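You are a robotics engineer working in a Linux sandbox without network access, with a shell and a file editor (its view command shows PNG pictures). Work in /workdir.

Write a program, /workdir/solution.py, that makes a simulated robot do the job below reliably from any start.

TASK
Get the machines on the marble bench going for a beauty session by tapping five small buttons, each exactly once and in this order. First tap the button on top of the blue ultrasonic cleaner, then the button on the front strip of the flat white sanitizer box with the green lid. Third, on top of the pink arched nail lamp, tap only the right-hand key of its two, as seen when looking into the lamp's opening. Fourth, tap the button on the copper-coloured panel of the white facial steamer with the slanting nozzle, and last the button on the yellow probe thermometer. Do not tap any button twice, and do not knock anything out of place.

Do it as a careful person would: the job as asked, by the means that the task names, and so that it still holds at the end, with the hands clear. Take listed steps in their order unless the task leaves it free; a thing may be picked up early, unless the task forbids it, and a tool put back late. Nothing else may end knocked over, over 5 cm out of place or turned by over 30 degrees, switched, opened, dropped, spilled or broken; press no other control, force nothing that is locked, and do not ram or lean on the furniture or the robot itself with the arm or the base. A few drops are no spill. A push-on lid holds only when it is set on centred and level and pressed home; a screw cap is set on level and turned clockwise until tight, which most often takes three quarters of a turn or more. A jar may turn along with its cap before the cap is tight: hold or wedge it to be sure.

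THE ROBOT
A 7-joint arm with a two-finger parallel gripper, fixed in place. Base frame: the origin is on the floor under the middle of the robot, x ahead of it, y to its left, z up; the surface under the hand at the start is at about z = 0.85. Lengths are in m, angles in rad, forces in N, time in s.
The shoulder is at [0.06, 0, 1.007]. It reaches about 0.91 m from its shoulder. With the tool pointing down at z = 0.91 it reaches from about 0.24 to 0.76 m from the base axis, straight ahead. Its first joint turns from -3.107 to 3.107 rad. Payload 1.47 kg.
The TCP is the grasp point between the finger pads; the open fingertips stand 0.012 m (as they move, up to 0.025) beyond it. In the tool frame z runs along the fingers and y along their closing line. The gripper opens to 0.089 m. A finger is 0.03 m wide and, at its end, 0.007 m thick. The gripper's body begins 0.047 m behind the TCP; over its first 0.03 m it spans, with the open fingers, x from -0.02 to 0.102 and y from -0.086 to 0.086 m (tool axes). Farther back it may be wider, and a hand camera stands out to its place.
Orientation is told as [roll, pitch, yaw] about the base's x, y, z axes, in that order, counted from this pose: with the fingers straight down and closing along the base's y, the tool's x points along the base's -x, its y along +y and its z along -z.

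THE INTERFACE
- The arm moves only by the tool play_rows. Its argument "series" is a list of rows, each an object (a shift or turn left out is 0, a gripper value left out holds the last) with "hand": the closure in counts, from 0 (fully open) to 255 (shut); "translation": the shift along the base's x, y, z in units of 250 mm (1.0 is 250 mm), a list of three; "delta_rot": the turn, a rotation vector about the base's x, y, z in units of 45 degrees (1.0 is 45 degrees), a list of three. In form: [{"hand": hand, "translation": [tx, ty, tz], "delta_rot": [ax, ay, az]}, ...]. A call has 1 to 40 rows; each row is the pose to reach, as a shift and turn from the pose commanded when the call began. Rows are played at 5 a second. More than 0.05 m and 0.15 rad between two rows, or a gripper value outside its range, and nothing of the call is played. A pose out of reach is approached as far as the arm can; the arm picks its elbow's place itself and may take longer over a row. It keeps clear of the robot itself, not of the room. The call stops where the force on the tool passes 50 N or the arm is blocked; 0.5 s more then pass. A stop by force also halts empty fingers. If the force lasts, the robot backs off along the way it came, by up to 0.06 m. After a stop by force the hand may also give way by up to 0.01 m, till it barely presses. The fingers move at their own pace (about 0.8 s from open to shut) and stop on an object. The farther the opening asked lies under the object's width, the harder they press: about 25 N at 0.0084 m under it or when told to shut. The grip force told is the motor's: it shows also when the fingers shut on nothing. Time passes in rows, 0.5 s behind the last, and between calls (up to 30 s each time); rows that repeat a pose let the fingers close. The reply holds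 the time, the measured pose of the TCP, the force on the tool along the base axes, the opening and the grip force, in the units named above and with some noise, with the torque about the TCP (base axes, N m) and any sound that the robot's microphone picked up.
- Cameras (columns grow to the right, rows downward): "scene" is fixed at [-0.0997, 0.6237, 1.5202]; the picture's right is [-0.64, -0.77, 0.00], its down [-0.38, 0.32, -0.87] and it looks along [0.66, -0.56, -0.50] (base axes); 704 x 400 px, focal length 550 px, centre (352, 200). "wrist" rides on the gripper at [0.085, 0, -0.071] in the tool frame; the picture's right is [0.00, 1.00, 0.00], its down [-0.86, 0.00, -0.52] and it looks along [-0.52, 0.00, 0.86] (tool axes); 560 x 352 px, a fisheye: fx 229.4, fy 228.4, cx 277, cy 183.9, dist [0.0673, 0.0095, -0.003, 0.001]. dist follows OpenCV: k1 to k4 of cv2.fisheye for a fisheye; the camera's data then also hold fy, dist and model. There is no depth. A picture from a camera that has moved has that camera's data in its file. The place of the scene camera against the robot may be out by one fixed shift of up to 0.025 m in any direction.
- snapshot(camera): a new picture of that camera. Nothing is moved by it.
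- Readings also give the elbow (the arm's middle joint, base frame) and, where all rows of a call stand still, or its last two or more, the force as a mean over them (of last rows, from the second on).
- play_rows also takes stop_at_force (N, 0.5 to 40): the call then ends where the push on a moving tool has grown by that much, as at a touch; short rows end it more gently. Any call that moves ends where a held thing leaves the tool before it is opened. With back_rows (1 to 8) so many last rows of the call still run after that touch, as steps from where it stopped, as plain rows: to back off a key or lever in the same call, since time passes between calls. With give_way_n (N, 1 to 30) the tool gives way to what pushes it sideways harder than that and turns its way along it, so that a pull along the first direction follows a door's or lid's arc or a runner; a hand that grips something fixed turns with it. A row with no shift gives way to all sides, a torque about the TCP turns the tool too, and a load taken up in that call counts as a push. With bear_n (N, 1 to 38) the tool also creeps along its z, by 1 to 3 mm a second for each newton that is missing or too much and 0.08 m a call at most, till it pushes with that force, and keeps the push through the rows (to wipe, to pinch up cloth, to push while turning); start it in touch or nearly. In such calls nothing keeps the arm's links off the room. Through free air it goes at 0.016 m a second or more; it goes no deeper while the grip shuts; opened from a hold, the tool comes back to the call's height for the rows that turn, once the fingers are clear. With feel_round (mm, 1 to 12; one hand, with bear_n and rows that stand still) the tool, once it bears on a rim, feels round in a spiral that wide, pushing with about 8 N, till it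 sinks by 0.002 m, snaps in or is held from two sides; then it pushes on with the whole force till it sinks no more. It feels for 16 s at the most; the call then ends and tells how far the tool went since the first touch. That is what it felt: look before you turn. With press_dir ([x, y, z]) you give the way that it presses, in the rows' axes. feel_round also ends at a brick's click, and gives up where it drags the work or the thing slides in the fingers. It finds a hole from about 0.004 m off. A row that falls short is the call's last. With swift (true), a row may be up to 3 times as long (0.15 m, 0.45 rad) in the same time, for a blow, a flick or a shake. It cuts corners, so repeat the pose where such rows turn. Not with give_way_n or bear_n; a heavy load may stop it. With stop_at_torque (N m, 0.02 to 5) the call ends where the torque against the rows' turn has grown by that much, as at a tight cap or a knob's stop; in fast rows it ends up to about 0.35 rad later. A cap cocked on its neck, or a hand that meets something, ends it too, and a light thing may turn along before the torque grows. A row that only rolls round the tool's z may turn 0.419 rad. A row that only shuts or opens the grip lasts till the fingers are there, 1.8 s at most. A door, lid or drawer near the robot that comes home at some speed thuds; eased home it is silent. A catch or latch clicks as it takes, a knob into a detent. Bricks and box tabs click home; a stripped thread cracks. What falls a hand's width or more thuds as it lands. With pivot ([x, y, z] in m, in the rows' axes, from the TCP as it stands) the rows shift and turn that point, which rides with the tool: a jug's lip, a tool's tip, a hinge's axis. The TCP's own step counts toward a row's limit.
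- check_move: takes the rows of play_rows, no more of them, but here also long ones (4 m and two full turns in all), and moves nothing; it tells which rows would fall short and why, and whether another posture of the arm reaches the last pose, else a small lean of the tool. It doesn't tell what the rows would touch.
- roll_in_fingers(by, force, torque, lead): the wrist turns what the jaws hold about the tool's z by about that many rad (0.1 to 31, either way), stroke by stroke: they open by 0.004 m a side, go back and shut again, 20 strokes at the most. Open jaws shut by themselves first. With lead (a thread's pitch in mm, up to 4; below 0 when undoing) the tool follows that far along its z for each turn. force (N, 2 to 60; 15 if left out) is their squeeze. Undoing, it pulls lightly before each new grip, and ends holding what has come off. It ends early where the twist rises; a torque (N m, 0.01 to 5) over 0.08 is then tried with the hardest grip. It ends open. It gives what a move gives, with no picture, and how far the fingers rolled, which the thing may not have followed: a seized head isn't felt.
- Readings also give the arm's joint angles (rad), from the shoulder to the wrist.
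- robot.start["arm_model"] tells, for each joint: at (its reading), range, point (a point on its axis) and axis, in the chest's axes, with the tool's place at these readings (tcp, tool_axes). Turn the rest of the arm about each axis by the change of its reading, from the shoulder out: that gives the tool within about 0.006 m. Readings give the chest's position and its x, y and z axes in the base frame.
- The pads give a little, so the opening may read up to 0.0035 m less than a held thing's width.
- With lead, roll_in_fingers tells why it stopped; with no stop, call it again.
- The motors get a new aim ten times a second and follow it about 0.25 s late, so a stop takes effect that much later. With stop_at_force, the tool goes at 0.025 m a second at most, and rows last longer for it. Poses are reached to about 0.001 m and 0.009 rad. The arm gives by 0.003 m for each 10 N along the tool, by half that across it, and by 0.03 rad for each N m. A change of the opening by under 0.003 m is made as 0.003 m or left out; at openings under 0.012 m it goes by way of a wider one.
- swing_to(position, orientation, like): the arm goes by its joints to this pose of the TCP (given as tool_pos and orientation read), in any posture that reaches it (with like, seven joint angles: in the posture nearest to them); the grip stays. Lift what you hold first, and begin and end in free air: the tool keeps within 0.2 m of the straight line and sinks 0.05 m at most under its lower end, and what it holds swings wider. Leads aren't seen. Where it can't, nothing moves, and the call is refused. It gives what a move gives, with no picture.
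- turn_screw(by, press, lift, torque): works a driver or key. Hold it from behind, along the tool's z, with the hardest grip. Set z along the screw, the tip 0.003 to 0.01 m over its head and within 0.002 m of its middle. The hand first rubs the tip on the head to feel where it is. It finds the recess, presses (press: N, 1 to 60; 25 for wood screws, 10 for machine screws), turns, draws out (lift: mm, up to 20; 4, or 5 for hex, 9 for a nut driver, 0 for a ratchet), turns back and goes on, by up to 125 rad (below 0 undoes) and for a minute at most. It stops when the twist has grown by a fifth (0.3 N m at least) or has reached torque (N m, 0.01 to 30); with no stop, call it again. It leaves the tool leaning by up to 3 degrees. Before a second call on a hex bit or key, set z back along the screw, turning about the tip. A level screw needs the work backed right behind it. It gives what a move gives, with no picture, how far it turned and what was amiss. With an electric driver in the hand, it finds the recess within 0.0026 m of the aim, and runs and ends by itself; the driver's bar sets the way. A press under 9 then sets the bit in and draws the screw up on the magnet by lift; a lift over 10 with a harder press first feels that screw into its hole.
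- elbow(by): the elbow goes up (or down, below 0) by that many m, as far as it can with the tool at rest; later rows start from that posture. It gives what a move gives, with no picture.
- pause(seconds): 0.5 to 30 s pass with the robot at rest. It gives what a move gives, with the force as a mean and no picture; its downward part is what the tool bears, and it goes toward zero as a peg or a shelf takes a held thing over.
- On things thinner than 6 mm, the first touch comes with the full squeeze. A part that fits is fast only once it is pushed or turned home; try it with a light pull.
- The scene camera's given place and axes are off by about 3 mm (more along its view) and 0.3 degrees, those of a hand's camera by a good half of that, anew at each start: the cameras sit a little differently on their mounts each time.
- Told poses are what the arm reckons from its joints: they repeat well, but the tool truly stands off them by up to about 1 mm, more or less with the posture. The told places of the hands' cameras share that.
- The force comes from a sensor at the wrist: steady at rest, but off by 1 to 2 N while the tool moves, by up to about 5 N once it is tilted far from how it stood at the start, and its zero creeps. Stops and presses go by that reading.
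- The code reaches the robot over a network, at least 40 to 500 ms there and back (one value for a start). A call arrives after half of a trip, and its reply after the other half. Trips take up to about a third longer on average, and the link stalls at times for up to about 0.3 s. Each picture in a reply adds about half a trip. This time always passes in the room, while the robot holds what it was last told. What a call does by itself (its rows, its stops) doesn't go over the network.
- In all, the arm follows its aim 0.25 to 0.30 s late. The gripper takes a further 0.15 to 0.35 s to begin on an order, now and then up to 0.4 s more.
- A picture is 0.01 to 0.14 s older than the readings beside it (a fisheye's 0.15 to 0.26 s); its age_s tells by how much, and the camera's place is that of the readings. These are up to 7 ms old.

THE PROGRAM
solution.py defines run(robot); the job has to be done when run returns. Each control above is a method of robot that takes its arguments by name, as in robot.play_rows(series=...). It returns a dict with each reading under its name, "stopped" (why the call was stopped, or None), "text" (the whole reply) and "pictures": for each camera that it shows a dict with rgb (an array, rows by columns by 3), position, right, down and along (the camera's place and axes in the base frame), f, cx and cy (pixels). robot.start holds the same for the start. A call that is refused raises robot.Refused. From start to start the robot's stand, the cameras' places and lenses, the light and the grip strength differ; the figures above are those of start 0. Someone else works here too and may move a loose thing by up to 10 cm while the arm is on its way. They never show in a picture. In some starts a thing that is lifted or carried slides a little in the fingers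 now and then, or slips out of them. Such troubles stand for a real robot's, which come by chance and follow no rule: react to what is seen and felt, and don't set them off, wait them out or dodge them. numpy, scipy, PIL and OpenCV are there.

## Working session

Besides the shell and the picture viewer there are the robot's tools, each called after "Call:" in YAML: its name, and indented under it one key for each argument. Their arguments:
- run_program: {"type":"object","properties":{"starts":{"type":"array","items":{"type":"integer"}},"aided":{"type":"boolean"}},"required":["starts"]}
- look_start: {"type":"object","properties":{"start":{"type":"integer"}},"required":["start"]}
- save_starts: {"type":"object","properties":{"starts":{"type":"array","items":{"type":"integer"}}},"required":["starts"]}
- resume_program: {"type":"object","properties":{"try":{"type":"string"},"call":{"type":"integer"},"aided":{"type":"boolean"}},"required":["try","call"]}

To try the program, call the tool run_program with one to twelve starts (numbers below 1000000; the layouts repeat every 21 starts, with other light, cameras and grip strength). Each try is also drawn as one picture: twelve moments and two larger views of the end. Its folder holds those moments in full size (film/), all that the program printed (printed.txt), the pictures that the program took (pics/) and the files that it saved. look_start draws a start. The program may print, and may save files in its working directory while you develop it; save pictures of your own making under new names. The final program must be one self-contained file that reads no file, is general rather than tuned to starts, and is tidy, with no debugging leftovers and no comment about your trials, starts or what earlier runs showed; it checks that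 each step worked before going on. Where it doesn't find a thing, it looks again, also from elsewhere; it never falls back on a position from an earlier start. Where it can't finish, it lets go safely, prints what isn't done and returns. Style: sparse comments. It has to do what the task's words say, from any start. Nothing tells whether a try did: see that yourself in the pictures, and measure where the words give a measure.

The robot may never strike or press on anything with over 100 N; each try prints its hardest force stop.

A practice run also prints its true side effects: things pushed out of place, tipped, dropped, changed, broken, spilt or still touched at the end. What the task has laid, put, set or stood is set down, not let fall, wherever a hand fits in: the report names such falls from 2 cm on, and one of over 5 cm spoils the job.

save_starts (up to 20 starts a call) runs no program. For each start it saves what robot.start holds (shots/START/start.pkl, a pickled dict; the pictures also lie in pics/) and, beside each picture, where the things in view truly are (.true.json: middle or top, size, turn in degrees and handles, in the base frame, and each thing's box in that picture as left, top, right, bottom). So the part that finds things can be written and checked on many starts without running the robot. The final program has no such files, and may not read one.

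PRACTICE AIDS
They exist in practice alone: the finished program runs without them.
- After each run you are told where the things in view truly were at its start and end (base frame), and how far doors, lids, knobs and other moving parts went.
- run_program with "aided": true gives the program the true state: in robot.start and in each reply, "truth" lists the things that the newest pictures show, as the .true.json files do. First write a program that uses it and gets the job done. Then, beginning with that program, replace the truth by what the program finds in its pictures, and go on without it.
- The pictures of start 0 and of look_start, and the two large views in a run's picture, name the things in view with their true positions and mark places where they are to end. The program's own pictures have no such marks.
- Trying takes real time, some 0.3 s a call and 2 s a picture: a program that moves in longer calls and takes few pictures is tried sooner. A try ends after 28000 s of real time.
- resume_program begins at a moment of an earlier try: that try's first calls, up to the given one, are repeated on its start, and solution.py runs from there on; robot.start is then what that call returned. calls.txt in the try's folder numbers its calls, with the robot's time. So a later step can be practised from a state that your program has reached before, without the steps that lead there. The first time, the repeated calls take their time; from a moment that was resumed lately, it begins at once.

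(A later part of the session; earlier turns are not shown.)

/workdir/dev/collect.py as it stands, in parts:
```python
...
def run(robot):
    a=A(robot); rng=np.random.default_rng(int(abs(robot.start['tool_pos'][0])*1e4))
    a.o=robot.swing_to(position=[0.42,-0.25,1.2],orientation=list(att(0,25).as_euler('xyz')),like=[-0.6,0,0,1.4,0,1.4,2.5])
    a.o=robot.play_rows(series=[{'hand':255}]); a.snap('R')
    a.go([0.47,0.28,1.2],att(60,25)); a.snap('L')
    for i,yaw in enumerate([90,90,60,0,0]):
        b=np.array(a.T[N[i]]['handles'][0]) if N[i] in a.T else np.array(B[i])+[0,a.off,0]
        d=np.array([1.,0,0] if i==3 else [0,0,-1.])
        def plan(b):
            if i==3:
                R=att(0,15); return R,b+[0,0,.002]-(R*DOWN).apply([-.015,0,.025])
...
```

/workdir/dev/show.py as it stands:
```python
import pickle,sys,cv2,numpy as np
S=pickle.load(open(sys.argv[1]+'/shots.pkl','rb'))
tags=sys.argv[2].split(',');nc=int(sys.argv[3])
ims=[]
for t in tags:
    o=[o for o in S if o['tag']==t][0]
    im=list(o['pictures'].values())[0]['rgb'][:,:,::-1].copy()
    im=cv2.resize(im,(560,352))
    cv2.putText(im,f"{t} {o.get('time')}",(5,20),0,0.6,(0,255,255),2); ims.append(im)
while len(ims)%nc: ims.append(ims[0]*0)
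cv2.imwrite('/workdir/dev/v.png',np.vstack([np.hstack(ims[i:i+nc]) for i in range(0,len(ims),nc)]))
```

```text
truly, at the end (base frame, m): ultrasonic cleaner start button middle [0.578, 0.484, 0.955], slid to -0.0 (shut 0.0, open 0.003); ultraviolet sanitizer start button middle [0.58, 0.23, 0.893], slid to -0.0 (shut 0.0, open 0.003); nail lamp long cure button middle [0.617, 0.04, 0.95], slid to -0.0 (shut 0.0, open 0.003); facial steamer power button middle [0.587, -0.325, 0.873], slid to -0.0 (shut 0.0, open 0.003); bath thermometer power button middle [0.547, -0.375, 0.866], slid to -0.0 (shut 0.0, open 0.003); facial steamer middle [0.662, -0.325, 0.958], turned -90.0 degrees; bath thermometer middle [0.547, -0.438, 0.856], turned -90.0 degrees; diffuser cover middle [0.652, -0.475, 0.934], turned -90.0 degrees; scent diffuser power button middle [0.589, -0.472, 0.866], slid to -0.0 (shut 0.0, open 0.003); wax warmer middle [0.645, -0.15, 0.899], turned -90.0 degrees; wax warmer dial middle [0.553, -0.124, 0.886], turned to 0.0 degrees (shut 0.0, open 180.0); scent diffuser middle [0.65, -0.475, 0.888], turned -90.0 degrees; vitamin tablet middle [0.497, -0.57, 0.866], turned -90.0 degrees; rinse cup middle [0.472, -0.055, 0.893], turned -90.0 degrees; vitamin tablet middle [0.518, -0.579, 0.866], turned -90.0 degrees; vitamin tablet middle [0.476, -0.579, 0.866], turned -90.0 degrees
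truly, parts that move: ultrasonic cleaner start button slides from 0 (shut) to 3 (open) mm: -0 at the start, -0 to 2.6 on the way, -0 at the end; ultraviolet sanitizer start button slides from 0 (shut) to 3 (open) mm: -0 at the start, -0 to 2 on the way, -0 at the end; nail lamp long cure button slides from 0 (shut) to 3 (open) mm: -0 at the start, -0 to 2.4 on the way, -0 at the end; wax warmer dial turns from 0 (shut) to 180 (open) degrees: 0 at the start, 0 to 0 on the way, 0 at the end; facial steamer power button slides from 0 (shut) to 3 (open) mm: -0 at the start, -0 to 3 on the way, -0 at the end; bath thermometer power button slides from 0 (shut) to 3 (open) mm: -0 at the start, -0 to 3 on the way, -0 at the end; scent diffuser power button slides from 0 (shut) to 3 (open) mm: -0 at the start, -0 to -0 on the way, -0 at the end; ultraviolet sanitizer lid turns from 0 (shut) to 105 (open) degrees: -0 at the start, -0 to -0 on the way, -0 at the end
0 [0.965, 0.922, 1.056] -2.3:0.0 -0.6:0.8 0.4:1.9 1.8:2.7[click] 
1 [1.656, 1.646, 1.7] -2.2:0.5 -0.4:0.7 1.7:2.1[click] 
2 [1.573, 1.532, 1.632] -2.7:0.0 -0.7:0.0 0.9:2.5 2.3:3.8[click] 
3 [1.869, 1.829, 1.876] -2.2:-0.2 -0.3:0.2 1.2:0.2 2.8:1.8 4.9:3.0[click] 
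4 [1.354, 1.417, 1.478] -1.7:0.1 -0.5:1.1 1.2:2.2 2.6:3.5[click]

start 8: the program ran to its end; ended at 81 s after 62 calls; force stops 0; side effects: none; picture: runs/009_start8/film.png
truly, at the start (base frame, m): ultrasonic cleaner start button middle [0.578, 0.434, 0.955], slid to -0.0 (shut 0.0, open 0.003); ultraviolet sanitizer start button middle [0.58, 0.18, 0.893], slid to -0.0 (shut 0.0, open 0.003); facial steamer power button middle [0.585, -0.375, 0.873], slid to -0.0 (shut 0.0, open 0.003); bath thermometer power button middle [0.547, -0.425, 0.866], slid to -0.0 (shut 0.0, open 0.003); toothbrush middle [0.437, 0.156, 0.858], turned -90.0 degrees; comb middle [0.477, 0.155, 0.852], turned -90.0 degrees; bangle middle [0.462, 0.3, 0.854], turned 0.0 degrees; powder brush middle [0.522, 0.156, 0.862], turned -90.0 degrees; nail lamp short cure button middle [0.617, 0.03, 0.95], slid to -0.0 (shut 0.0, open 0.003); finger ring middle [0.497, 0.378, 0.857], turned -90.0 degrees; trinket dish middle [0.477, 0.4, 0.857], turned -90.0 degrees; ultraviolet sanitizer lid middle [0.651, 0.251, 0.909], turned to -0.0 degrees (shut 0.0, open 105.0); finger ring middle [0.457, 0.422, 0.857], turned -90.0 degrees; ultraviolet sanitizer middle [0.64, 0.25, 0.876], turned -90.0 degrees; rinse cup middle [0.472, -0.105, 0.893], turned -90.0 degrees; nail lamp middle [0.65, 0.01, 0.898], turned -90.0 degrees
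truly, at the end (base frame, m): nail lamp long cure button middle [0.617, -0.01, 0.95], slid to -0.0 (shut 0.0, open 0.003); facial steamer power button middle [0.585, -0.375, 0.873], slid to -0.0 (shut 0.0, open 0.003); bath thermometer power button middle [0.546, -0.425, 0.866], slid to -0.0 (shut 0.0, open 0.003); facial steamer middle [0.66, -0.375, 0.958], turned -90.0 degrees; bath thermometer middle [0.546, -0.487, 0.856], turned -90.0 degrees; diffuser cover middle [0.652, -0.525, 0.934], turned -90.0 degrees; scent diffuser power button middle [0.589, -0.522, 0.866], slid to -0.0 (shut 0.0, open 0.003); scent diffuser middle [0.65, -0.525, 0.888], turned -90.0 degrees; wax warmer middle [0.645, -0.2, 0.899], turned -90.0 degrees; wax warmer dial middle [0.553, -0.174, 0.886], turned to 0.0 degrees (shut 0.0, open 180.0); vitamin tablet middle [0.497, -0.62, 0.866], turned -90.0 degrees; vitamin tablet middle [0.518, -0.629, 0.866], turned -90.0 degrees; vitamin tablet middle [0.476, -0.629, 0.866], turned -90.0 degrees; pill dispenser lid middle [0.498, -0.65, 0.887], turned to -0.0 degrees (shut 0.0, open 105.0); facial steamer cord middle [0.813, -0.375, 0.871]; rinse cup middle [0.472, -0.105, 0.893], turned -90.0 degrees
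truly, parts that move: ultrasonic cleaner start button slides from 0 (shut) to 3 (open) mm: -0 at the start, -0 to 3 on the way, -0 at the end; ultraviolet sanitizer start button slides from 0 (shut) to 3 (open) mm: -0 at the start, -0 to 2 on the way, -0 at the end; facial steamer power button slides from 0 (shut) to 3 (open) mm: -0 at the start, -0 to 1.9 on the way, -0 at the end; bath thermometer power button slides from 0 (shut) to 3 (open) mm: -0 at the start, -0 to 2.8 on the way, -0 at the end; nail lamp short cure button slides from 0 (shut) to 3 (open) mm: -0 at the start, -0 to -0 on the way, -0 at the end; ultraviolet sanitizer lid turns from 0 (shut) to 105 (open) degrees: -0 at the start, -0 to -0 on the way, -0 at the end; wax warmer dial turns from 0 (shut) to 180 (open) degrees: 0 at the start, 0 to 0 on the way, 0 at the end; nail lamp long cure button slides from 0 (shut) to 3 (open) mm: -0 at the start, -0 to 2.3 on the way, -0 at the end
0 [1.168, 1.031, 1.164] -2.5:-0.1 -0.4:0.0 0.9:1.2 2.2:2.3 3.7:3.9[click] 
1 [1.714, 1.733, 1.792] -2.4:0.0 -0.5:-0.1 1.4:1.0 2.6:1.8[click] 
2 [1.599, 1.548, 1.635] -2.4:0.1 -0.4:-0.1 1.0:1.1 2.9:2.2[click] 
3 [1.784, 1.677, 1.733] -1.7:0.2 -0.0:0.8 2.0:1.7[click] 
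4 [1.105, 1.213, 1.285] -3.0:0.4 -1.1:0.1 0.4:1.1 2.1:2.4 3.5:3.4[click]

start 9: the program ran to its end; ended at 89 s after 63 calls; force stops 0; side effects: none; picture: runs/009_start9/film.png
truly, at the start (base frame, m): ultrasonic cleaner start button middle [0.578, 0.484, 0.955], slid to -0.0 (shut 0.0, open 0.003); ultraviolet sanitizer start button middle [0.58, 0.23, 0.893], slid to -0.0 (shut 0.0, open 0.003); nail lamp long cure button middle [0.617, 0.04, 0.95], slid to -0.0 (shut 0.0, open 0.003); facial steamer power button middle [0.585, -0.325, 0.873], slid to -0.0 (shut 0.0, open 0.003); bath thermometer power button middle [0.547, -0.375, 0.866], slid to -0.0 (shut 0.0, open 0.003); rinse cup middle [0.472, -0.055, 0.893], turned -90.0 degrees; wax warmer dial middle [0.553, -0.124, 0.886], turned to 0.0 degrees (shut 0.0, open 180.0); bath thermometer middle [0.547, -0.438, 0.856], turned -90.0 degrees; facial steamer middle [0.66, -0.325, 0.958], turned -90.0 degrees; wax warmer middle [0.645, -0.15, 0.899], turned -90.0 degrees; diffuser cover middle [0.652, -0.475, 0.934], turned -90.0 degrees
truly, at the end (base frame, m): ultraviolet sanitizer start button middle [0.58, 0.23, 0.893], slid to -0.0 (shut 0.0, open 0.003); nail lamp long cure button middle [0.617, 0.04, 0.95], slid to -0.0 (shut 0.0, open 0.003); facial steamer power button middle [0.587, -0.325, 0.873], slid to -0.0 (shut 0.0, open 0.003); bath thermometer power button middle [0.547, -0.375, 0.866], slid to -0.0 (shut 0.0, open 0.003); facial steamer middle [0.662, -0.325, 0.958], turned -90.0 degrees; bath thermometer middle [0.547, -0.438, 0.856], turned -90.0 degrees; diffuser cover middle [0.652, -0.475, 0.934], turned -90.0 degrees; scent diffuser power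 button middle [0.589, -0.472, 0.866], slid to -0.0 (shut 0.0, open 0.003); wax warmer middle [0.645, -0.15, 0.899], turned -90.0 degrees; wax warmer dial middle [0.553, -0.124, 0.886], turned to 0.0 degrees (shut 0.0, open 180.0); scent diffuser middle [0.65, -0.475, 0.888], turned -90.0 degrees; vitamin tablet middle [0.497, -0.57, 0.866], turned -90.0 degrees; rinse cup middle [0.472, -0.055, 0.893], turned -90.0 degrees; vitamin tablet middle [0.518, -0.579, 0.866], turned -90.0 degrees; vitamin tablet middle [0.476, -0.579, 0.866], turned -90.0 degrees; facial steamer cord middle [0.814, -0.326, 0.871]
truly, parts that move: ultrasonic cleaner start button slides from 0 (shut) to 3 (open) mm: -0 at the start, -0 to 3 on the way, -0 at the end; ultraviolet sanitizer start button slides from 0 (shut) to 3 (open) mm: -0 at the start, -0 to 3 on the way, -0 at the end; nail lamp long cure button slides from 0 (shut) to 3 (open) mm: -0 at the start, -0 to 2.3 on the way, -0 at the end; facial steamer power button slides from 0 (shut) to 3 (open) mm: -0 at the start, -0 to 3 on the way, -0 at the end; bath thermometer power button slides from 0 (shut) to 3 (open) mm: -0 at the start, -0 to 2.2 on the way, -0 at the end; wax warmer dial turns from 0 (shut) to 180 (open) degrees: 0 at the start, 0 to 0 on the way, 0 at the end; scent diffuser power button slides from 0 (shut) to 3 (open) mm: -0 at the start, -0 to -0 on the way, -0 at the end; ultraviolet sanitizer lid turns from 0 (shut) to 105 (open) degrees: -0 at the start, -0 to -0 on the way, -0 at the end
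0 [1.079, 0.93, 1.058] -1.9:0.1 0.0:-0.1 0.9:1.1 2.4:2.2 3.8:3.5[click] 
1 [1.676, 1.648, 1.703] -2.7:-0.6 -0.5:-0.5 0.8:1.0 2.2:2.7 3.9:4.2[click] 
2 [1.592, 1.545, 1.627] -2.3:0.3 -0.9:-0.1 0.9:1.0 3.1:2.2[click] 
3 [1.902, 1.824, 1.864] -2.0:-0.1 0.1:0.0 1.8:1.5 3.2:3.5[click] 
4 [1.353, 1.419, 1.496] -2.3:0.4 -0.2:0.1 1.2:1.3 2.9:2.4[click]

start 11: the program ran to its end; ended at 76 s after 63 calls; force stops 0; side effects: none; picture: runs/009_start11/film.png
truly, at the start (base frame, m): ultrasonic cleaner start button middle [0.578, 0.434, 0.955], slid to -0.0 (shut 0.0, open 0.003); ultraviolet sanitizer start button middle [0.58, 0.18, 0.893], slid to -0.0 (shut 0.0, open 0.003); nail lamp long cure button middle [0.617, -0.01, 0.95], slid to -0.0 (shut 0.0, open 0.003); rinse cup middle [0.472, -0.105, 0.893], turned -90.0 degrees; wax warmer dial middle [0.553, -0.174, 0.886], turned to 0.0 degrees (shut 0.0, open 180.0); nail lamp short cure button middle [0.617, 0.03, 0.95], slid to -0.0 (shut 0.0, open 0.003)
truly, at the end (base frame, m): ultrasonic cleaner start button middle [0.578, 0.434, 0.955], slid to -0.0 (shut 0.0, open 0.003); ultraviolet sanitizer start button middle [0.58, 0.18, 0.893], slid to -0.0 (shut 0.0, open 0.003); nail lamp long cure button middle [0.617, -0.01, 0.95], slid to -0.0 (shut 0.0, open 0.003); facial steamer power button middle [0.585, -0.375, 0.873], slid to -0.0 (shut 0.0, open 0.003); bath thermometer power button middle [0.547, -0.425, 0.866], slid to -0.0 (shut 0.0, open 0.003); facial steamer middle [0.66, -0.375, 0.958], turned -90.0 degrees; bath thermometer middle [0.547, -0.488, 0.856], turned -90.0 degrees; diffuser cover middle [0.652, -0.525, 0.934], turned -90.0 degrees; scent diffuser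 power button middle [0.589, -0.522, 0.866], slid to -0.0 (shut 0.0, open 0.003); wax warmer middle [0.645, -0.2, 0.899], turned -90.0 degrees; wax warmer dial middle [0.553, -0.174, 0.886], turned to 0.0 degrees (shut 0.0, open 180.0); scent diffuser middle [0.65, -0.525, 0.888], turned -90.0 degrees; vitamin tablet middle [0.497, -0.62, 0.866], turned -90.0 degrees; rinse cup middle [0.472, -0.105, 0.893], turned -90.0 degrees; vitamin tablet middle [0.518, -0.629, 0.866], turned -90.0 degrees; facial steamer cord middle [0.813, -0.375, 0.871]
truly, parts that move: ultrasonic cleaner start button slides from 0 (shut) to 3 (open) mm: -0 at the start, -0 to 2.3 on the way, -0 at the end; ultraviolet sanitizer start button slides from 0 (shut) to 3 (open) mm: -0 at the start, -0 to 3 on the way, -0 at the end; nail lamp long cure button slides from 0 (shut) to 3 (open) mm: -0 at the start, -0 to 2.9 on the way, -0 at the end; wax warmer dial turns from 0 (shut) to 180 (open) degrees: 0 at the start, 0 to 0 on the way, 0 at the end; nail lamp short cure button slides from 0 (shut) to 3 (open) mm: -0 at the start, -0 to -0 on the way, -0 at the end; facial steamer power button slides from 0 (shut) to 3 (open) mm: -0 at the start, -0 to 1.8 on the way, -0 at the end; bath thermometer power button slides from 0 (shut) to 3 (open) mm: -0 at the start, -0 to 1.8 on the way, -0 at the end; ultraviolet sanitizer lid turns from 0 (shut) to 105 (open) degrees: -0 at the start, -0 to -0 on the way, -0 at the end
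0 [1.121, 1.059, 1.168] -3.0:-0.2 -1.1:-0.1 0.7:0.0 2.1:2.4 3.2:3.5[click] 
1 [1.717, 1.723, 1.782] -2.3:0.1 -0.7:0.0 1.0:1.6 2.7:2.8 3.8:4.1[click] 
2 [1.639, 1.553, 1.635] -2.2:-0.1 -0.3:0.0 1.3:1.0 2.4:2.2 3.7:3.7[click] 
3 [1.74, 1.686, 1.723] -1.6:-0.1 -0.0:0.1 2.0:1.8[click] 
4 [1.122, 1.199, 1.286] -2.5:0.0 -0.6:-0.4 1.1:0.5 2.7:1.5[click]

start 12: the program ran to its end; ended at 74 s after 63 calls; force stops 0; side effects: none; picture: runs/009_start12/film.png
truly, at the start (base frame, m): ultrasonic cleaner start button middle [0.578, 0.384, 0.955], slid to -0.0 (shut 0.0, open 0.003); ultraviolet sanitizer start button middle [0.58, 0.13, 0.893], slid to -0.0 (shut 0.0, open 0.003); facial steamer power button middle [0.585, -0.425, 0.873], slid to -0.0 (shut 0.0, open 0.003); rinse cup middle [0.472, -0.155, 0.893], turned -90.0 degrees; wax warmer dial middle [0.553, -0.224, 0.886], turned to 0.0 degrees (shut 0.0, open 180.0); wax warmer middle [0.645, -0.25, 0.899], turned -90.0 degrees; facial steamer middle [0.66, -0.425, 0.958], turned -90.0 degrees; bath thermometer middle [0.547, -0.538, 0.856], turned -90.0 degrees; nail lamp short cure button middle [0.617, -0.02, 0.95], slid to -0.0 (shut 0.0, open 0.003)
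truly, at the end (base frame, m): ultrasonic cleaner start button middle [0.578, 0.384, 0.955], slid to -0.0 (shut 0.0, open 0.003); ultraviolet sanitizer start button middle [0.58, 0.13, 0.893], slid to -0.0 (shut 0.0, open 0.003); nail lamp long cure button middle [0.617, -0.06, 0.95], slid to -0.0 (shut 0.0, open 0.003); facial steamer power button middle [0.586, -0.426, 0.873], slid to -0.0 (shut 0.0, open 0.003); bath thermometer power button middle [0.547, -0.475, 0.866], slid to -0.0 (shut 0.0, open 0.003); facial steamer middle [0.661, -0.425, 0.958], turned -90.0 degrees; bath thermometer middle [0.547, -0.537, 0.856], turned -90.0 degrees; diffuser cover middle [0.652, -0.575, 0.934], turned -90.0 degrees; scent diffuser power button middle [0.589, -0.572, 0.866], slid to -0.0 (shut 0.0, open 0.003); wax warmer middle [0.645, -0.25, 0.899], turned -90.0 degrees; wax warmer dial middle [0.553, -0.224, 0.886], turned to 0.0 degrees (shut 0.0, open 180.0); scent diffuser middle [0.65, -0.575, 0.888], turned -90.0 degrees; vitamin tablet middle [0.497, -0.67, 0.866], turned -90.0 degrees; rinse cup middle [0.472, -0.155, 0.893], turned -90.0 degrees; vitamin tablet middle [0.518, -0.679, 0.866], turned -90.0 degrees; facial steamer cord middle [0.814, -0.425, 0.871]
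truly, parts that move: ultrasonic cleaner start button slides from 0 (shut) to 3 (open) mm: -0 at the start, -0 to 1.9 on the way, -0 at the end; ultraviolet sanitizer start button slides from 0 (shut) to 3 (open) mm: -0 at the start, -0 to 2.2 on the way, -0 at the end; facial steamer power button slides from 0 (shut) to 3 (open) mm: -0 at the start, -0 to 3 on the way, -0 at the end; wax warmer dial turns from 0 (shut) to 180 (open) degrees: 0 at the start, 0 to 0 on the way, 0 at the end; nail lamp short cure button slides from 0 (shut) to 3 (open) mm: -0 at the start, -0 to -0 on the way, -0 at the end; nail lamp long cure button slides from 0 (shut) to 3 (open) mm: -0 at the start, -0 to 3 on the way, -0 at the end; bath thermometer power button slides from 0 (shut) to 3 (open) mm: -0 at the start, -0 to 2.4 on the way, -0 at the end; ultrasonic cleaner lid turns from 0 (shut) to 105 (open) degrees: -0 at the start, -0 to -0 on the way, -0 at the end
0 [1.079, 0.932, 1.091] -2.8:0.3 -0.9:0.4 0.5:0.9 2.4:2.1[click] 
1 [1.792, 1.78, 1.854] -2.2:-0.1 -0.6:-0.2 0.8:0.9 2.8:2.0[click] 
2 [1.618, 1.522, 1.607] -2.6:0.3 -0.4:0.2 0.8:1.9 2.5:3.6 3.7:5.5[click] 
3 [1.637, 1.503, 1.541] -1.8:0.8 0.5:0.8 1.8:2.1 3.7:3.1[click] 
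4 [0.826, 0.915, 0.991] -2.9:0.0 -0.7:-0.4 0.5:0.2 1.6:2.3 3.1:3.8[click]

start 13: the program ran to its end; ended at 84 s after 63 calls; force stops 0; side effects: none; picture: runs/009_start13/film.png
truly, at the start (base frame, m): ultrasonic cleaner start button middle [0.578, 0.434, 0.955], slid to -0.0 (shut 0.0, open 0.003); ultraviolet sanitizer start button middle [0.58, 0.18, 0.893], slid to -0.0 (shut 0.0, open 0.003); nail lamp long cure button middle [0.617, -0.01, 0.95], slid to -0.0 (shut 0.0, open 0.003); facial steamer power button middle [0.585, -0.375, 0.873], slid to -0.0 (shut 0.0, open 0.003); bath thermometer power button middle [0.547, -0.425, 0.866], slid to -0.0 (shut 0.0, open 0.003); nail lamp short cure button middle [0.617, 0.03, 0.95], slid to -0.0 (shut 0.0, open 0.003); rinse cup middle [0.472, -0.105, 0.893], turned -90.0 degrees; toothbrush middle [0.437, 0.156, 0.858], turned -90.0 degrees; powder brush middle [0.522, 0.156, 0.862], turned -90.0 degrees; comb middle [0.477, 0.155, 0.852], turned -90.0 degrees; wax warmer dial middle [0.553, -0.174, 0.886], turned to 0.0 degrees (shut 0.0, open 180.0); nail lamp middle [0.65, 0.01, 0.898], turned -90.0 degrees; gel nail stand middle [0.627, 0.01, 0.865], turned 0.0 degrees; wax warmer middle [0.645, -0.2, 0.899], turned -90.0 degrees
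truly, at the end (base frame, m): ultrasonic cleaner start button middle [0.578, 0.434, 0.955], slid to -0.0 (shut 0.0, open 0.003); ultraviolet sanitizer start button middle [0.58, 0.18, 0.893], slid to -0.0 (shut 0.0, open 0.003); nail lamp long cure button middle [0.617, -0.01, 0.95], slid to -0.0 (shut 0.0, open 0.003); facial steamer power button middle [0.585, -0.375, 0.873], slid to -0.0 (shut 0.0, open 0.003); bath thermometer power button middle [0.547, -0.425, 0.866], slid to -0.0 (shut 0.0, open 0.003); facial steamer middle [0.66, -0.375, 0.958], turned -90.0 degrees; bath thermometer middle [0.547, -0.488, 0.856], turned -90.0 degrees; diffuser cover middle [0.652, -0.525, 0.934], turned -90.0 degrees; scent diffuser power button middle [0.589, -0.522, 0.866], slid to -0.0 (shut 0.0, open 0.003); scent diffuser middle [0.65, -0.525, 0.888], turned -90.0 degrees; wax warmer middle [0.645, -0.2, 0.899], turned -90.0 degrees; wax warmer dial middle [0.553, -0.174, 0.886], turned to 0.0 degrees (shut 0.0, open 180.0); vitamin tablet middle [0.497, -0.62, 0.866], turned -90.0 degrees; vitamin tablet middle [0.518, -0.629, 0.866], turned -90.0 degrees; vitamin tablet middle [0.476, -0.629, 0.866], turned -90.0 degrees; pill dispenser lid middle [0.498, -0.65, 0.887], turned to -0.0 degrees (shut 0.0, open 105.0)
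truly, parts that move: ultrasonic cleaner start button slides from 0 (shut) to 3 (open) mm: -0 at the start, -0 to 2 on the way, -0 at the end; ultraviolet sanitizer start button slides from 0 (shut) to 3 (open) mm: -0 at the start, -0 to 2.2 on the way, -0 at the end; nail lamp long cure button slides from 0 (shut) to 3 (open) mm: -0 at the start, -0 to 2.1 on the way, -0 at the end; facial steamer power button slides from 0 (shut) to 3 (open) mm: -0 at the start, -0 to 1.9 on the way, -0 at the end; bath thermometer power button slides from 0 (shut) to 3 (open) mm: -0 at the start, -0 to 2.4 on the way, -0 at the end; nail lamp short cure button slides from 0 (shut) to 3 (open) mm: -0 at the start, -0 to -0 on the way, -0 at the end; wax warmer dial turns from 0 (shut) to 180 (open) degrees: 0 at the start, 0 to 0 on the way, 0 at the end; ultraviolet sanitizer lid turns from 0 (shut) to 105 (open) degrees: -0 at the start, -0 to -0 on the way, -0 at the end
0 [1.133, 1.045, 1.168] -1.7:-0.2 0.2:-0.1 1.3:0.7 2.6:2.3 3.7:3.5[click] 
1 [1.761, 1.731, 1.791] -1.4:-0.6 0.3:-0.6 1.7:0.6 3.6:1.8[click] 
2 [1.599, 1.548, 1.632] -1.2:0.4 0.4:0.3 1.8:1.3 3.5:2.3[click] 
3 [1.784, 1.681, 1.719] -1.5:0.3 0.4:0.3 2.2:1.3 3.4:2.0[click] 
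4 [1.121, 1.21, 1.283] -2.2:0.0 0.0:0.1 1.8:-0.1 3.0:1.2 4.6:2.2[click]

start 15: the program ran to its end; ended at 101 s after 64 calls; force stops 0; side effects: none; picture: runs/009_start15/film.png
truly, at the start (base frame, m): ultraviolet sanitizer start button middle [0.58, 0.18, 0.893], slid to -0.0 (shut 0.0, open 0.003); nail lamp long cure button middle [0.617, -0.01, 0.95], slid to -0.0 (shut 0.0, open 0.003); facial steamer power button middle [0.585, -0.375, 0.873], slid to -0.0 (shut 0.0, open 0.003); bath thermometer power button middle [0.547, -0.425, 0.866], slid to -0.0 (shut 0.0, open 0.003); bangle middle [0.462, 0.3, 0.854], turned 0.0 degrees; toothbrush middle [0.437, 0.156, 0.858], turned -90.0 degrees; finger ring middle [0.497, 0.378, 0.857], turned -90.0 degrees; trinket dish middle [0.477, 0.4, 0.857], turned -90.0 degrees; comb middle [0.477, 0.155, 0.852], turned -90.0 degrees; finger ring middle [0.457, 0.422, 0.857], turned -90.0 degrees; powder brush middle [0.522, 0.156, 0.862], turned -90.0 degrees; ultraviolet sanitizer lid middle [0.651, 0.251, 0.909], turned to -0.0 degrees (shut 0.0, open 105.0); ultraviolet sanitizer middle [0.64, 0.25, 0.876], turned -90.0 degrees; measuring jug middle [0.482, 0.565, 0.922], turned -90.0 degrees; nail lamp short cure button middle [0.617, 0.03, 0.95], slid to -0.0 (shut 0.0, open 0.003); ultrasonic cleaner lid middle [0.649, 0.498, 0.955], turned to -0.0 degrees (shut 0.0, open 105.0)
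truly, at the end (base frame, m): nail lamp long cure button middle [0.617, -0.01, 0.95], slid to -0.0 (shut 0.0, open 0.003); facial steamer power button middle [0.586, -0.375, 0.873], slid to -0.0 (shut 0.0, open 0.003); bath thermometer power button middle [0.547, -0.425, 0.866], slid to -0.0 (shut 0.0, open 0.003); facial steamer middle [0.661, -0.375, 0.958], turned -90.0 degrees; bath thermometer middle [0.547, -0.487, 0.856], turned -90.0 degrees; diffuser cover middle [0.652, -0.525, 0.934], turned -90.0 degrees; scent diffuser power button middle [0.589, -0.522, 0.866], slid to -0.0 (shut 0.0, open 0.003); scent diffuser middle [0.65, -0.525, 0.888], turned -90.0 degrees; wax warmer middle [0.645, -0.2, 0.899], turned -90.0 degrees; wax warmer dial middle [0.553, -0.174, 0.886], turned to 0.0 degrees (shut 0.0, open 180.0); vitamin tablet middle [0.497, -0.62, 0.866], turned -90.0 degrees; vitamin tablet middle [0.518, -0.629, 0.866], turned -90.0 degrees; facial steamer cord middle [0.814, -0.375, 0.871]; vitamin tablet middle [0.476, -0.629, 0.866], turned -90.0 degrees; pill dispenser lid middle [0.498, -0.65, 0.887], turned to -0.0 degrees (shut 0.0, open 105.0); pill tray middle [0.497, -0.65, 0.867], turned to -0.0 degrees (shut 0.0, open 360.0)
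truly, parts that move: ultraviolet sanitizer start button slides from 0 (shut) to 3 (open) mm: -0 at the start, -0 to 3 on the way, -0 at the end; nail lamp long cure button slides from 0 (shut) to 3 (open) mm: -0 at the start, -0 to 3 on the way, -0 at the end; facial steamer power button slides from 0 (shut) to 3 (open) mm: -0 at the start, -0 to 3 on the way, -0 at the end; bath thermometer power button slides from 0 (shut) to 3 (open) mm: -0 at the start, -0 to 2.6 on the way, -0 at the end; ultraviolet sanitizer lid turns from 0 (shut) to 105 (open) degrees: -0 at the start, -0 to -0 on the way, -0 at the end; nail lamp short cure button slides from 0 (shut) to 3 (open) mm: -0 at the start, -0 to -0 on the way, -0 at the end; ultrasonic cleaner lid turns from 0 (shut) to 105 (open) degrees: -0 at the start, -0 to -0 on the way, -0 at the end; wax warmer dial turns from 0 (shut) to 180 (open) degrees: 0 at the start, 0 to 0 on the way, 0 at the end
0 [1.159, 1.04, 1.161] -1.8:0.2 0.0:0.3 0.8:1.5 2.3:2.5[click] 
1 [1.745, 1.712, 1.792] -2.4:0.0 -0.5:0.0 1.1:1.5 2.2:2.7 3.6:5.2[click] 
2 [1.623, 1.566, 1.625] -2.4:0.1 -0.7:0.2 0.7:1.2 2.4:2.6 3.8:3.8[click] 
3 [1.784, 1.674, 1.724] -1.9:0.0 0.3:0.0 1.6:1.5 3.4:2.6[click] 
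4 [1.021, 1.234, 1.274] -1.5:0.1 0.2:0.2 0.9:1.6 2.6:3.5 3.2:4.4[click]

start 17: the program ran to its end; ended at 87 s after 62 calls; force stops 0; side effects: none; picture: runs/009_start17/film.png
truly, at the start (base frame, m): ultrasonic cleaner start button middle [0.578, 0.434, 0.955], slid to -0.0 (shut 0.0, open 0.003); nail lamp long cure button middle [0.617, -0.01, 0.95], slid to -0.0 (shut 0.0, open 0.003); facial steamer power button middle [0.585, -0.375, 0.873], slid to -0.0 (shut 0.0, open 0.003); bath thermometer power button middle [0.547, -0.425, 0.866], slid to -0.0 (shut 0.0, open 0.003); rinse cup middle [0.472, -0.105, 0.893], turned -90.0 degrees; nail lamp short cure button middle [0.617, 0.03, 0.95], slid to -0.0 (shut 0.0, open 0.003); toothbrush middle [0.437, 0.156, 0.858], turned -90.0 degrees; powder brush middle [0.522, 0.156, 0.862], turned -90.0 degrees; comb middle [0.477, 0.155, 0.852], turned -90.0 degrees; wax warmer dial middle [0.553, -0.174, 0.886], turned to 0.0 degrees (shut 0.0, open 180.0); nail lamp middle [0.65, 0.01, 0.898], turned -90.0 degrees; gel nail stand middle [0.627, 0.01, 0.865], turned 0.0 degrees; wax warmer middle [0.645, -0.2, 0.899], turned -90.0 degrees; bangle middle [0.462, 0.3, 0.854], turned 0.0 degrees; ultraviolet sanitizer lid middle [0.651, 0.251, 0.909], turned to -0.0 degrees (shut 0.0, open 105.0); ultraviolet sanitizer middle [0.64, 0.25, 0.876], turned -90.0 degrees
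truly, at the end (base frame, m): ultraviolet sanitizer start button middle [0.58, 0.18, 0.893], slid to -0.0 (shut 0.0, open 0.003); nail lamp long cure button middle [0.617, -0.01, 0.95], slid to -0.0 (shut 0.0, open 0.003); facial steamer power button middle [0.586, -0.375, 0.873], slid to -0.0 (shut 0.0, open 0.003); bath thermometer power button middle [0.547, -0.425, 0.866], slid to -0.0 (shut 0.0, open 0.003); facial steamer middle [0.661, -0.375, 0.958], turned -90.0 degrees; bath thermometer middle [0.547, -0.488, 0.856], turned -90.0 degrees; diffuser cover middle [0.652, -0.525, 0.934], turned -90.0 degrees; scent diffuser power button middle [0.589, -0.522, 0.866], slid to -0.0 (shut 0.0, open 0.003); wax warmer middle [0.645, -0.2, 0.899], turned -90.0 degrees; wax warmer dial middle [0.553, -0.174, 0.886], turned to 0.0 degrees (shut 0.0, open 180.0); scent diffuser middle [0.65, -0.525, 0.888], turned -90.0 degrees; vitamin tablet middle [0.497, -0.62, 0.866], turned -90.0 degrees; vitamin tablet middle [0.518, -0.629, 0.866], turned -90.0 degrees; rinse cup middle [0.472, -0.105, 0.893], turned -90.0 degrees; facial steamer cord middle [0.814, -0.375, 0.871]; vitamin tablet middle [0.476, -0.629, 0.866], turned -90.0 degrees
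truly, parts that move: ultrasonic cleaner start button slides from 0 (shut) to 3 (open) mm: -0 at the start, -0 to 2.4 on the way, -0 at the end; nail lamp long cure button slides from 0 (shut) to 3 (open) mm: -0 at the start, -0 to 2 on the way, -0 at the end; facial steamer power button slides from 0 (shut) to 3 (open) mm: -0 at the start, -0 to 3 on the way, -0 at the end; bath thermometer power button slides from 0 (shut) to 3 (open) mm: -0 at the start, -0 to 2 on the way, -0 at the end; nail lamp short cure button slides from 0 (shut) to 3 (open) mm: -0 at the start, -0 to -0 on the way, -0 at the end; wax warmer dial turns from 0 (shut) to 180 (open) degrees: 0 at the start, 0 to 0 on the way, 0 at the end; ultraviolet sanitizer lid turns from 0 (shut) to 105 (open) degrees: -0 at the start, -0 to -0 on the way, -0 at the end; ultraviolet sanitizer start button slides from 0 (shut) to 3 (open) mm: -0 at the start, -0 to 2.9 on the way, -0 at the end
0 [1.185, 1.072, 1.159] -2.2:0.2 -0.4:0.3 0.7:1.5 2.9:2.9[click] 
1 [1.74, 1.721, 1.791] -3.1:0.3 -0.8:0.1 0.5:0.6 2.4:1.9 3.6:2.5[click] 
2 [1.639, 1.555, 1.634] -2.0:-0.1 0.2:-0.2 1.0:1.4 2.7:3.3[click] 
3 [1.796, 1.677, 1.719] -2.4:-0.4 -0.6:-0.1 1.3:1.7 2.7:2.7[click] 
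4 [1.105, 1.22, 1.281] -2.6:-0.5 -0.6:-0.1 0.7:0.7 2.4:1.7[click]

start 18: the program ran to its end; ended at 84 s after 62 calls; force stops 0; side effects: none; picture: runs/009_start18/film.png
truly, at the start (base frame, m): ultrasonic cleaner start button middle [0.578, 0.434, 0.955], slid to -0.0 (shut 0.0, open 0.003); ultraviolet sanitizer start button middle [0.58, 0.18, 0.893], slid to -0.0 (shut 0.0, open 0.003); nail lamp long cure button middle [0.617, -0.01, 0.95], slid to -0.0 (shut 0.0, open 0.003); facial steamer power button middle [0.585, -0.375, 0.873], slid to -0.0 (shut 0.0, open 0.003); bath thermometer power button middle [0.547, -0.425, 0.866], slid to -0.0 (shut 0.0, open 0.003); rinse cup middle [0.472, -0.105, 0.893], turned -90.0 degrees; wax warmer dial middle [0.553, -0.174, 0.886], turned to 0.0 degrees (shut 0.0, open 180.0)
truly, at the end (base frame, m): ultraviolet sanitizer start button middle [0.58, 0.18, 0.893], slid to -0.0 (shut 0.0, open 0.003); nail lamp long cure button middle [0.617, -0.01, 0.95], slid to -0.0 (shut 0.0, open 0.003); facial steamer power button middle [0.586, -0.375, 0.873], slid to -0.0 (shut 0.0, open 0.003); bath thermometer power button middle [0.547, -0.425, 0.866], slid to -0.0 (shut 0.0, open 0.003); facial steamer middle [0.661, -0.375, 0.958], turned -90.0 degrees; bath thermometer middle [0.547, -0.488, 0.856], turned -90.0 degrees; diffuser cover middle [0.652, -0.525, 0.934], turned -90.0 degrees; scent diffuser power button middle [0.589, -0.522, 0.866], slid to -0.0 (shut 0.0, open 0.003); wax warmer middle [0.645, -0.2, 0.899], turned -90.0 degrees; wax warmer dial middle [0.553, -0.174, 0.886], turned to 0.0 degrees (shut 0.0, open 180.0); scent diffuser middle [0.65, -0.525, 0.888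], turned -90.0 degrees; vitamin tablet middle [0.497, -0.62, 0.866], turned -90.0 degrees; vitamin tablet middle [0.518, -0.629, 0.866], turned -90.0 degrees; rinse cup middle [0.472, -0.105, 0.893], turned -90.0 degrees; facial steamer cord middle [0.814, -0.375, 0.871]; vitamin tablet middle [0.476, -0.629, 0.866], turned -90.0 degrees
truly, parts that move: ultrasonic cleaner start button slides from 0 (shut) to 3 (open) mm: -0 at the start, -0 to 2 on the way, -0 at the end; ultraviolet sanitizer start button slides from 0 (shut) to 3 (open) mm: -0 at the start, -0 to 3 on the way, -0 at the end; nail lamp long cure button slides from 0 (shut) to 3 (open) mm: -0 at the start, -0 to 2.8 on the way, -0 at the end; facial steamer power button slides from 0 (shut) to 3 (open) mm: -0 at the start, -0 to 3 on the way, -0 at the end; bath thermometer power button slides from 0 (shut) to 3 (open) mm: -0 at the start, -0 to 2.4 on the way, -0 at the end; wax warmer dial turns from 0 (shut) to 180 (open) degrees: 0 at the start, 0 to 0 on the way, 0 at the end; nail lamp short cure button slides from 0 (shut) to 3 (open) mm: -0 at the start, -0 to -0 on the way, -0 at the end; ultraviolet sanitizer lid turns from 0 (shut) to 105 (open) degrees: -0 at the start, -0 to -0 on the way, -0 at the end
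0 [1.211, 1.058, 1.157] -2.8:-0.1 -0.7:-0.1 0.4:0.7 2.3:2.0[click] 
1 [1.766, 1.737, 1.787] -2.8:0.4 -1.0:-0.1 0.5:1.4 2.2:2.5 3.3:4.5[click] 
2 [1.639, 1.555, 1.639] -1.8:-0.2 0.0:-0.2 1.9:1.7 3.1:2.4[click] 
3 [1.792, 1.681, 1.73] -2.2:0.4 -0.5:-0.1 1.3:1.0 3.3:2.5[click] 
4 [1.127, 1.199, 1.281] -1.6:-0.2 -0.1:-0.6 1.1:1.5 2.6:1.9[click]
```

```bash
cd /workdir; cat > dev/data.py <<'E'
import pickle,glob,numpy as np
B=np.array([(0.578,0.434,0.957),(0.58,0.18,0.895),(0.617,-0.01,0.952),(0.583,-0.375,0.873),(0.547,-0.425,0.868)])
def load():
    D={}
    for f in sorted(glob.glob('/workdir/runs/009_*/shots.pkl')):
        S=pickle.load(open(f,'rb'))
        D[int(f.split('start')[1].split('/')[0])]=({o['tag']:o['pictures']['wrist'] for o in S},B+[0,S[0]['off'],0])
    return D
E
cat > dev/rect.py <<'E'
import sys;sys.path.insert(0,'/workdir/dev')
from data import *
import cv2
def proj(c,P):
    v=(P-c['position'])@np.array([c['right'],c['down'],c['along']]).T
    r=np.hypot(v[...,0],v[...,1]);t=np.arctan2(r,v[...,2]);k=c['dist']
    s=t*(1+k[0]*t**2+k[1]*t**4+k[2]*t**6+k[3]*t**8)/r
    return (c['cx']+c['f']*s*v[...,0]).astype('f4'),(c['cy']+c['fy']*s*v[...,1]).astype('f4')
D=load();out=[]
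g=(np.arange(520)-260)*0.0004
for i,tag,cen in [(0,'0a',(.04,.05,-.005)),(1,'1a',(.03,.05,-.005)),(2,'2a',(.02,.02,-.005)),(3,'3b',(0.005,0,.03)),(3,'4b',(0.005,0,.03)),(4,'4d',(0,-.03,-.005))]:
    acc=0
    for s,(p,b) in D.items():
        U,V=np.meshgrid(g,g)
        P=b[i]+cen+(np.stack([-V,-U,0*U],-1) if i!=3 else np.stack([0*U,-U,-V],-1))
        acc=acc+cv2.remap(p[tag]['rgb'],*proj(p[tag],P),cv2.INTER_CUBIC).astype(float)
    im=(acc/len(D))[:,:,::-1].astype('u1').copy()
    for k in range(-20,21):
        u=int(260-(k*.01-cen[1])/.0004); v=int(260-(k*.01-cen[0 if i!=3 else 2])/.0004)
        cv2.line(im,(u,0),(u,6),(0,0,255)); cv2.line(im,(0,v),(6,v),(0,0,255))
        if k%2==0: cv2.putText(im,str(k*10),(u-10,18),0,.35,(0,0,255)); cv2.putText(im,str(k*10),(8,v+4),0,.35,(0,0,255))
        for j in range(-20,21):
            vv=int(260-(j*.01-cen[0 if i!=3 else 2])/.0004); cv2.circle(im,(u,vv),0 if (k or j) else 2,(0,0,255))
    out.append(im)
cv2.imwrite('/workdir/dev/v2.png',np.vstack([np.hstack(out[:3]),np.hstack(out[3:])]))
E
python3 dev/rect.py; python3 dev/show.py runs/009_start4 R,L,0a,0d,1d,2d,3a,3b,3d,4a,4b,4d 3
```

```text
(no output)
```

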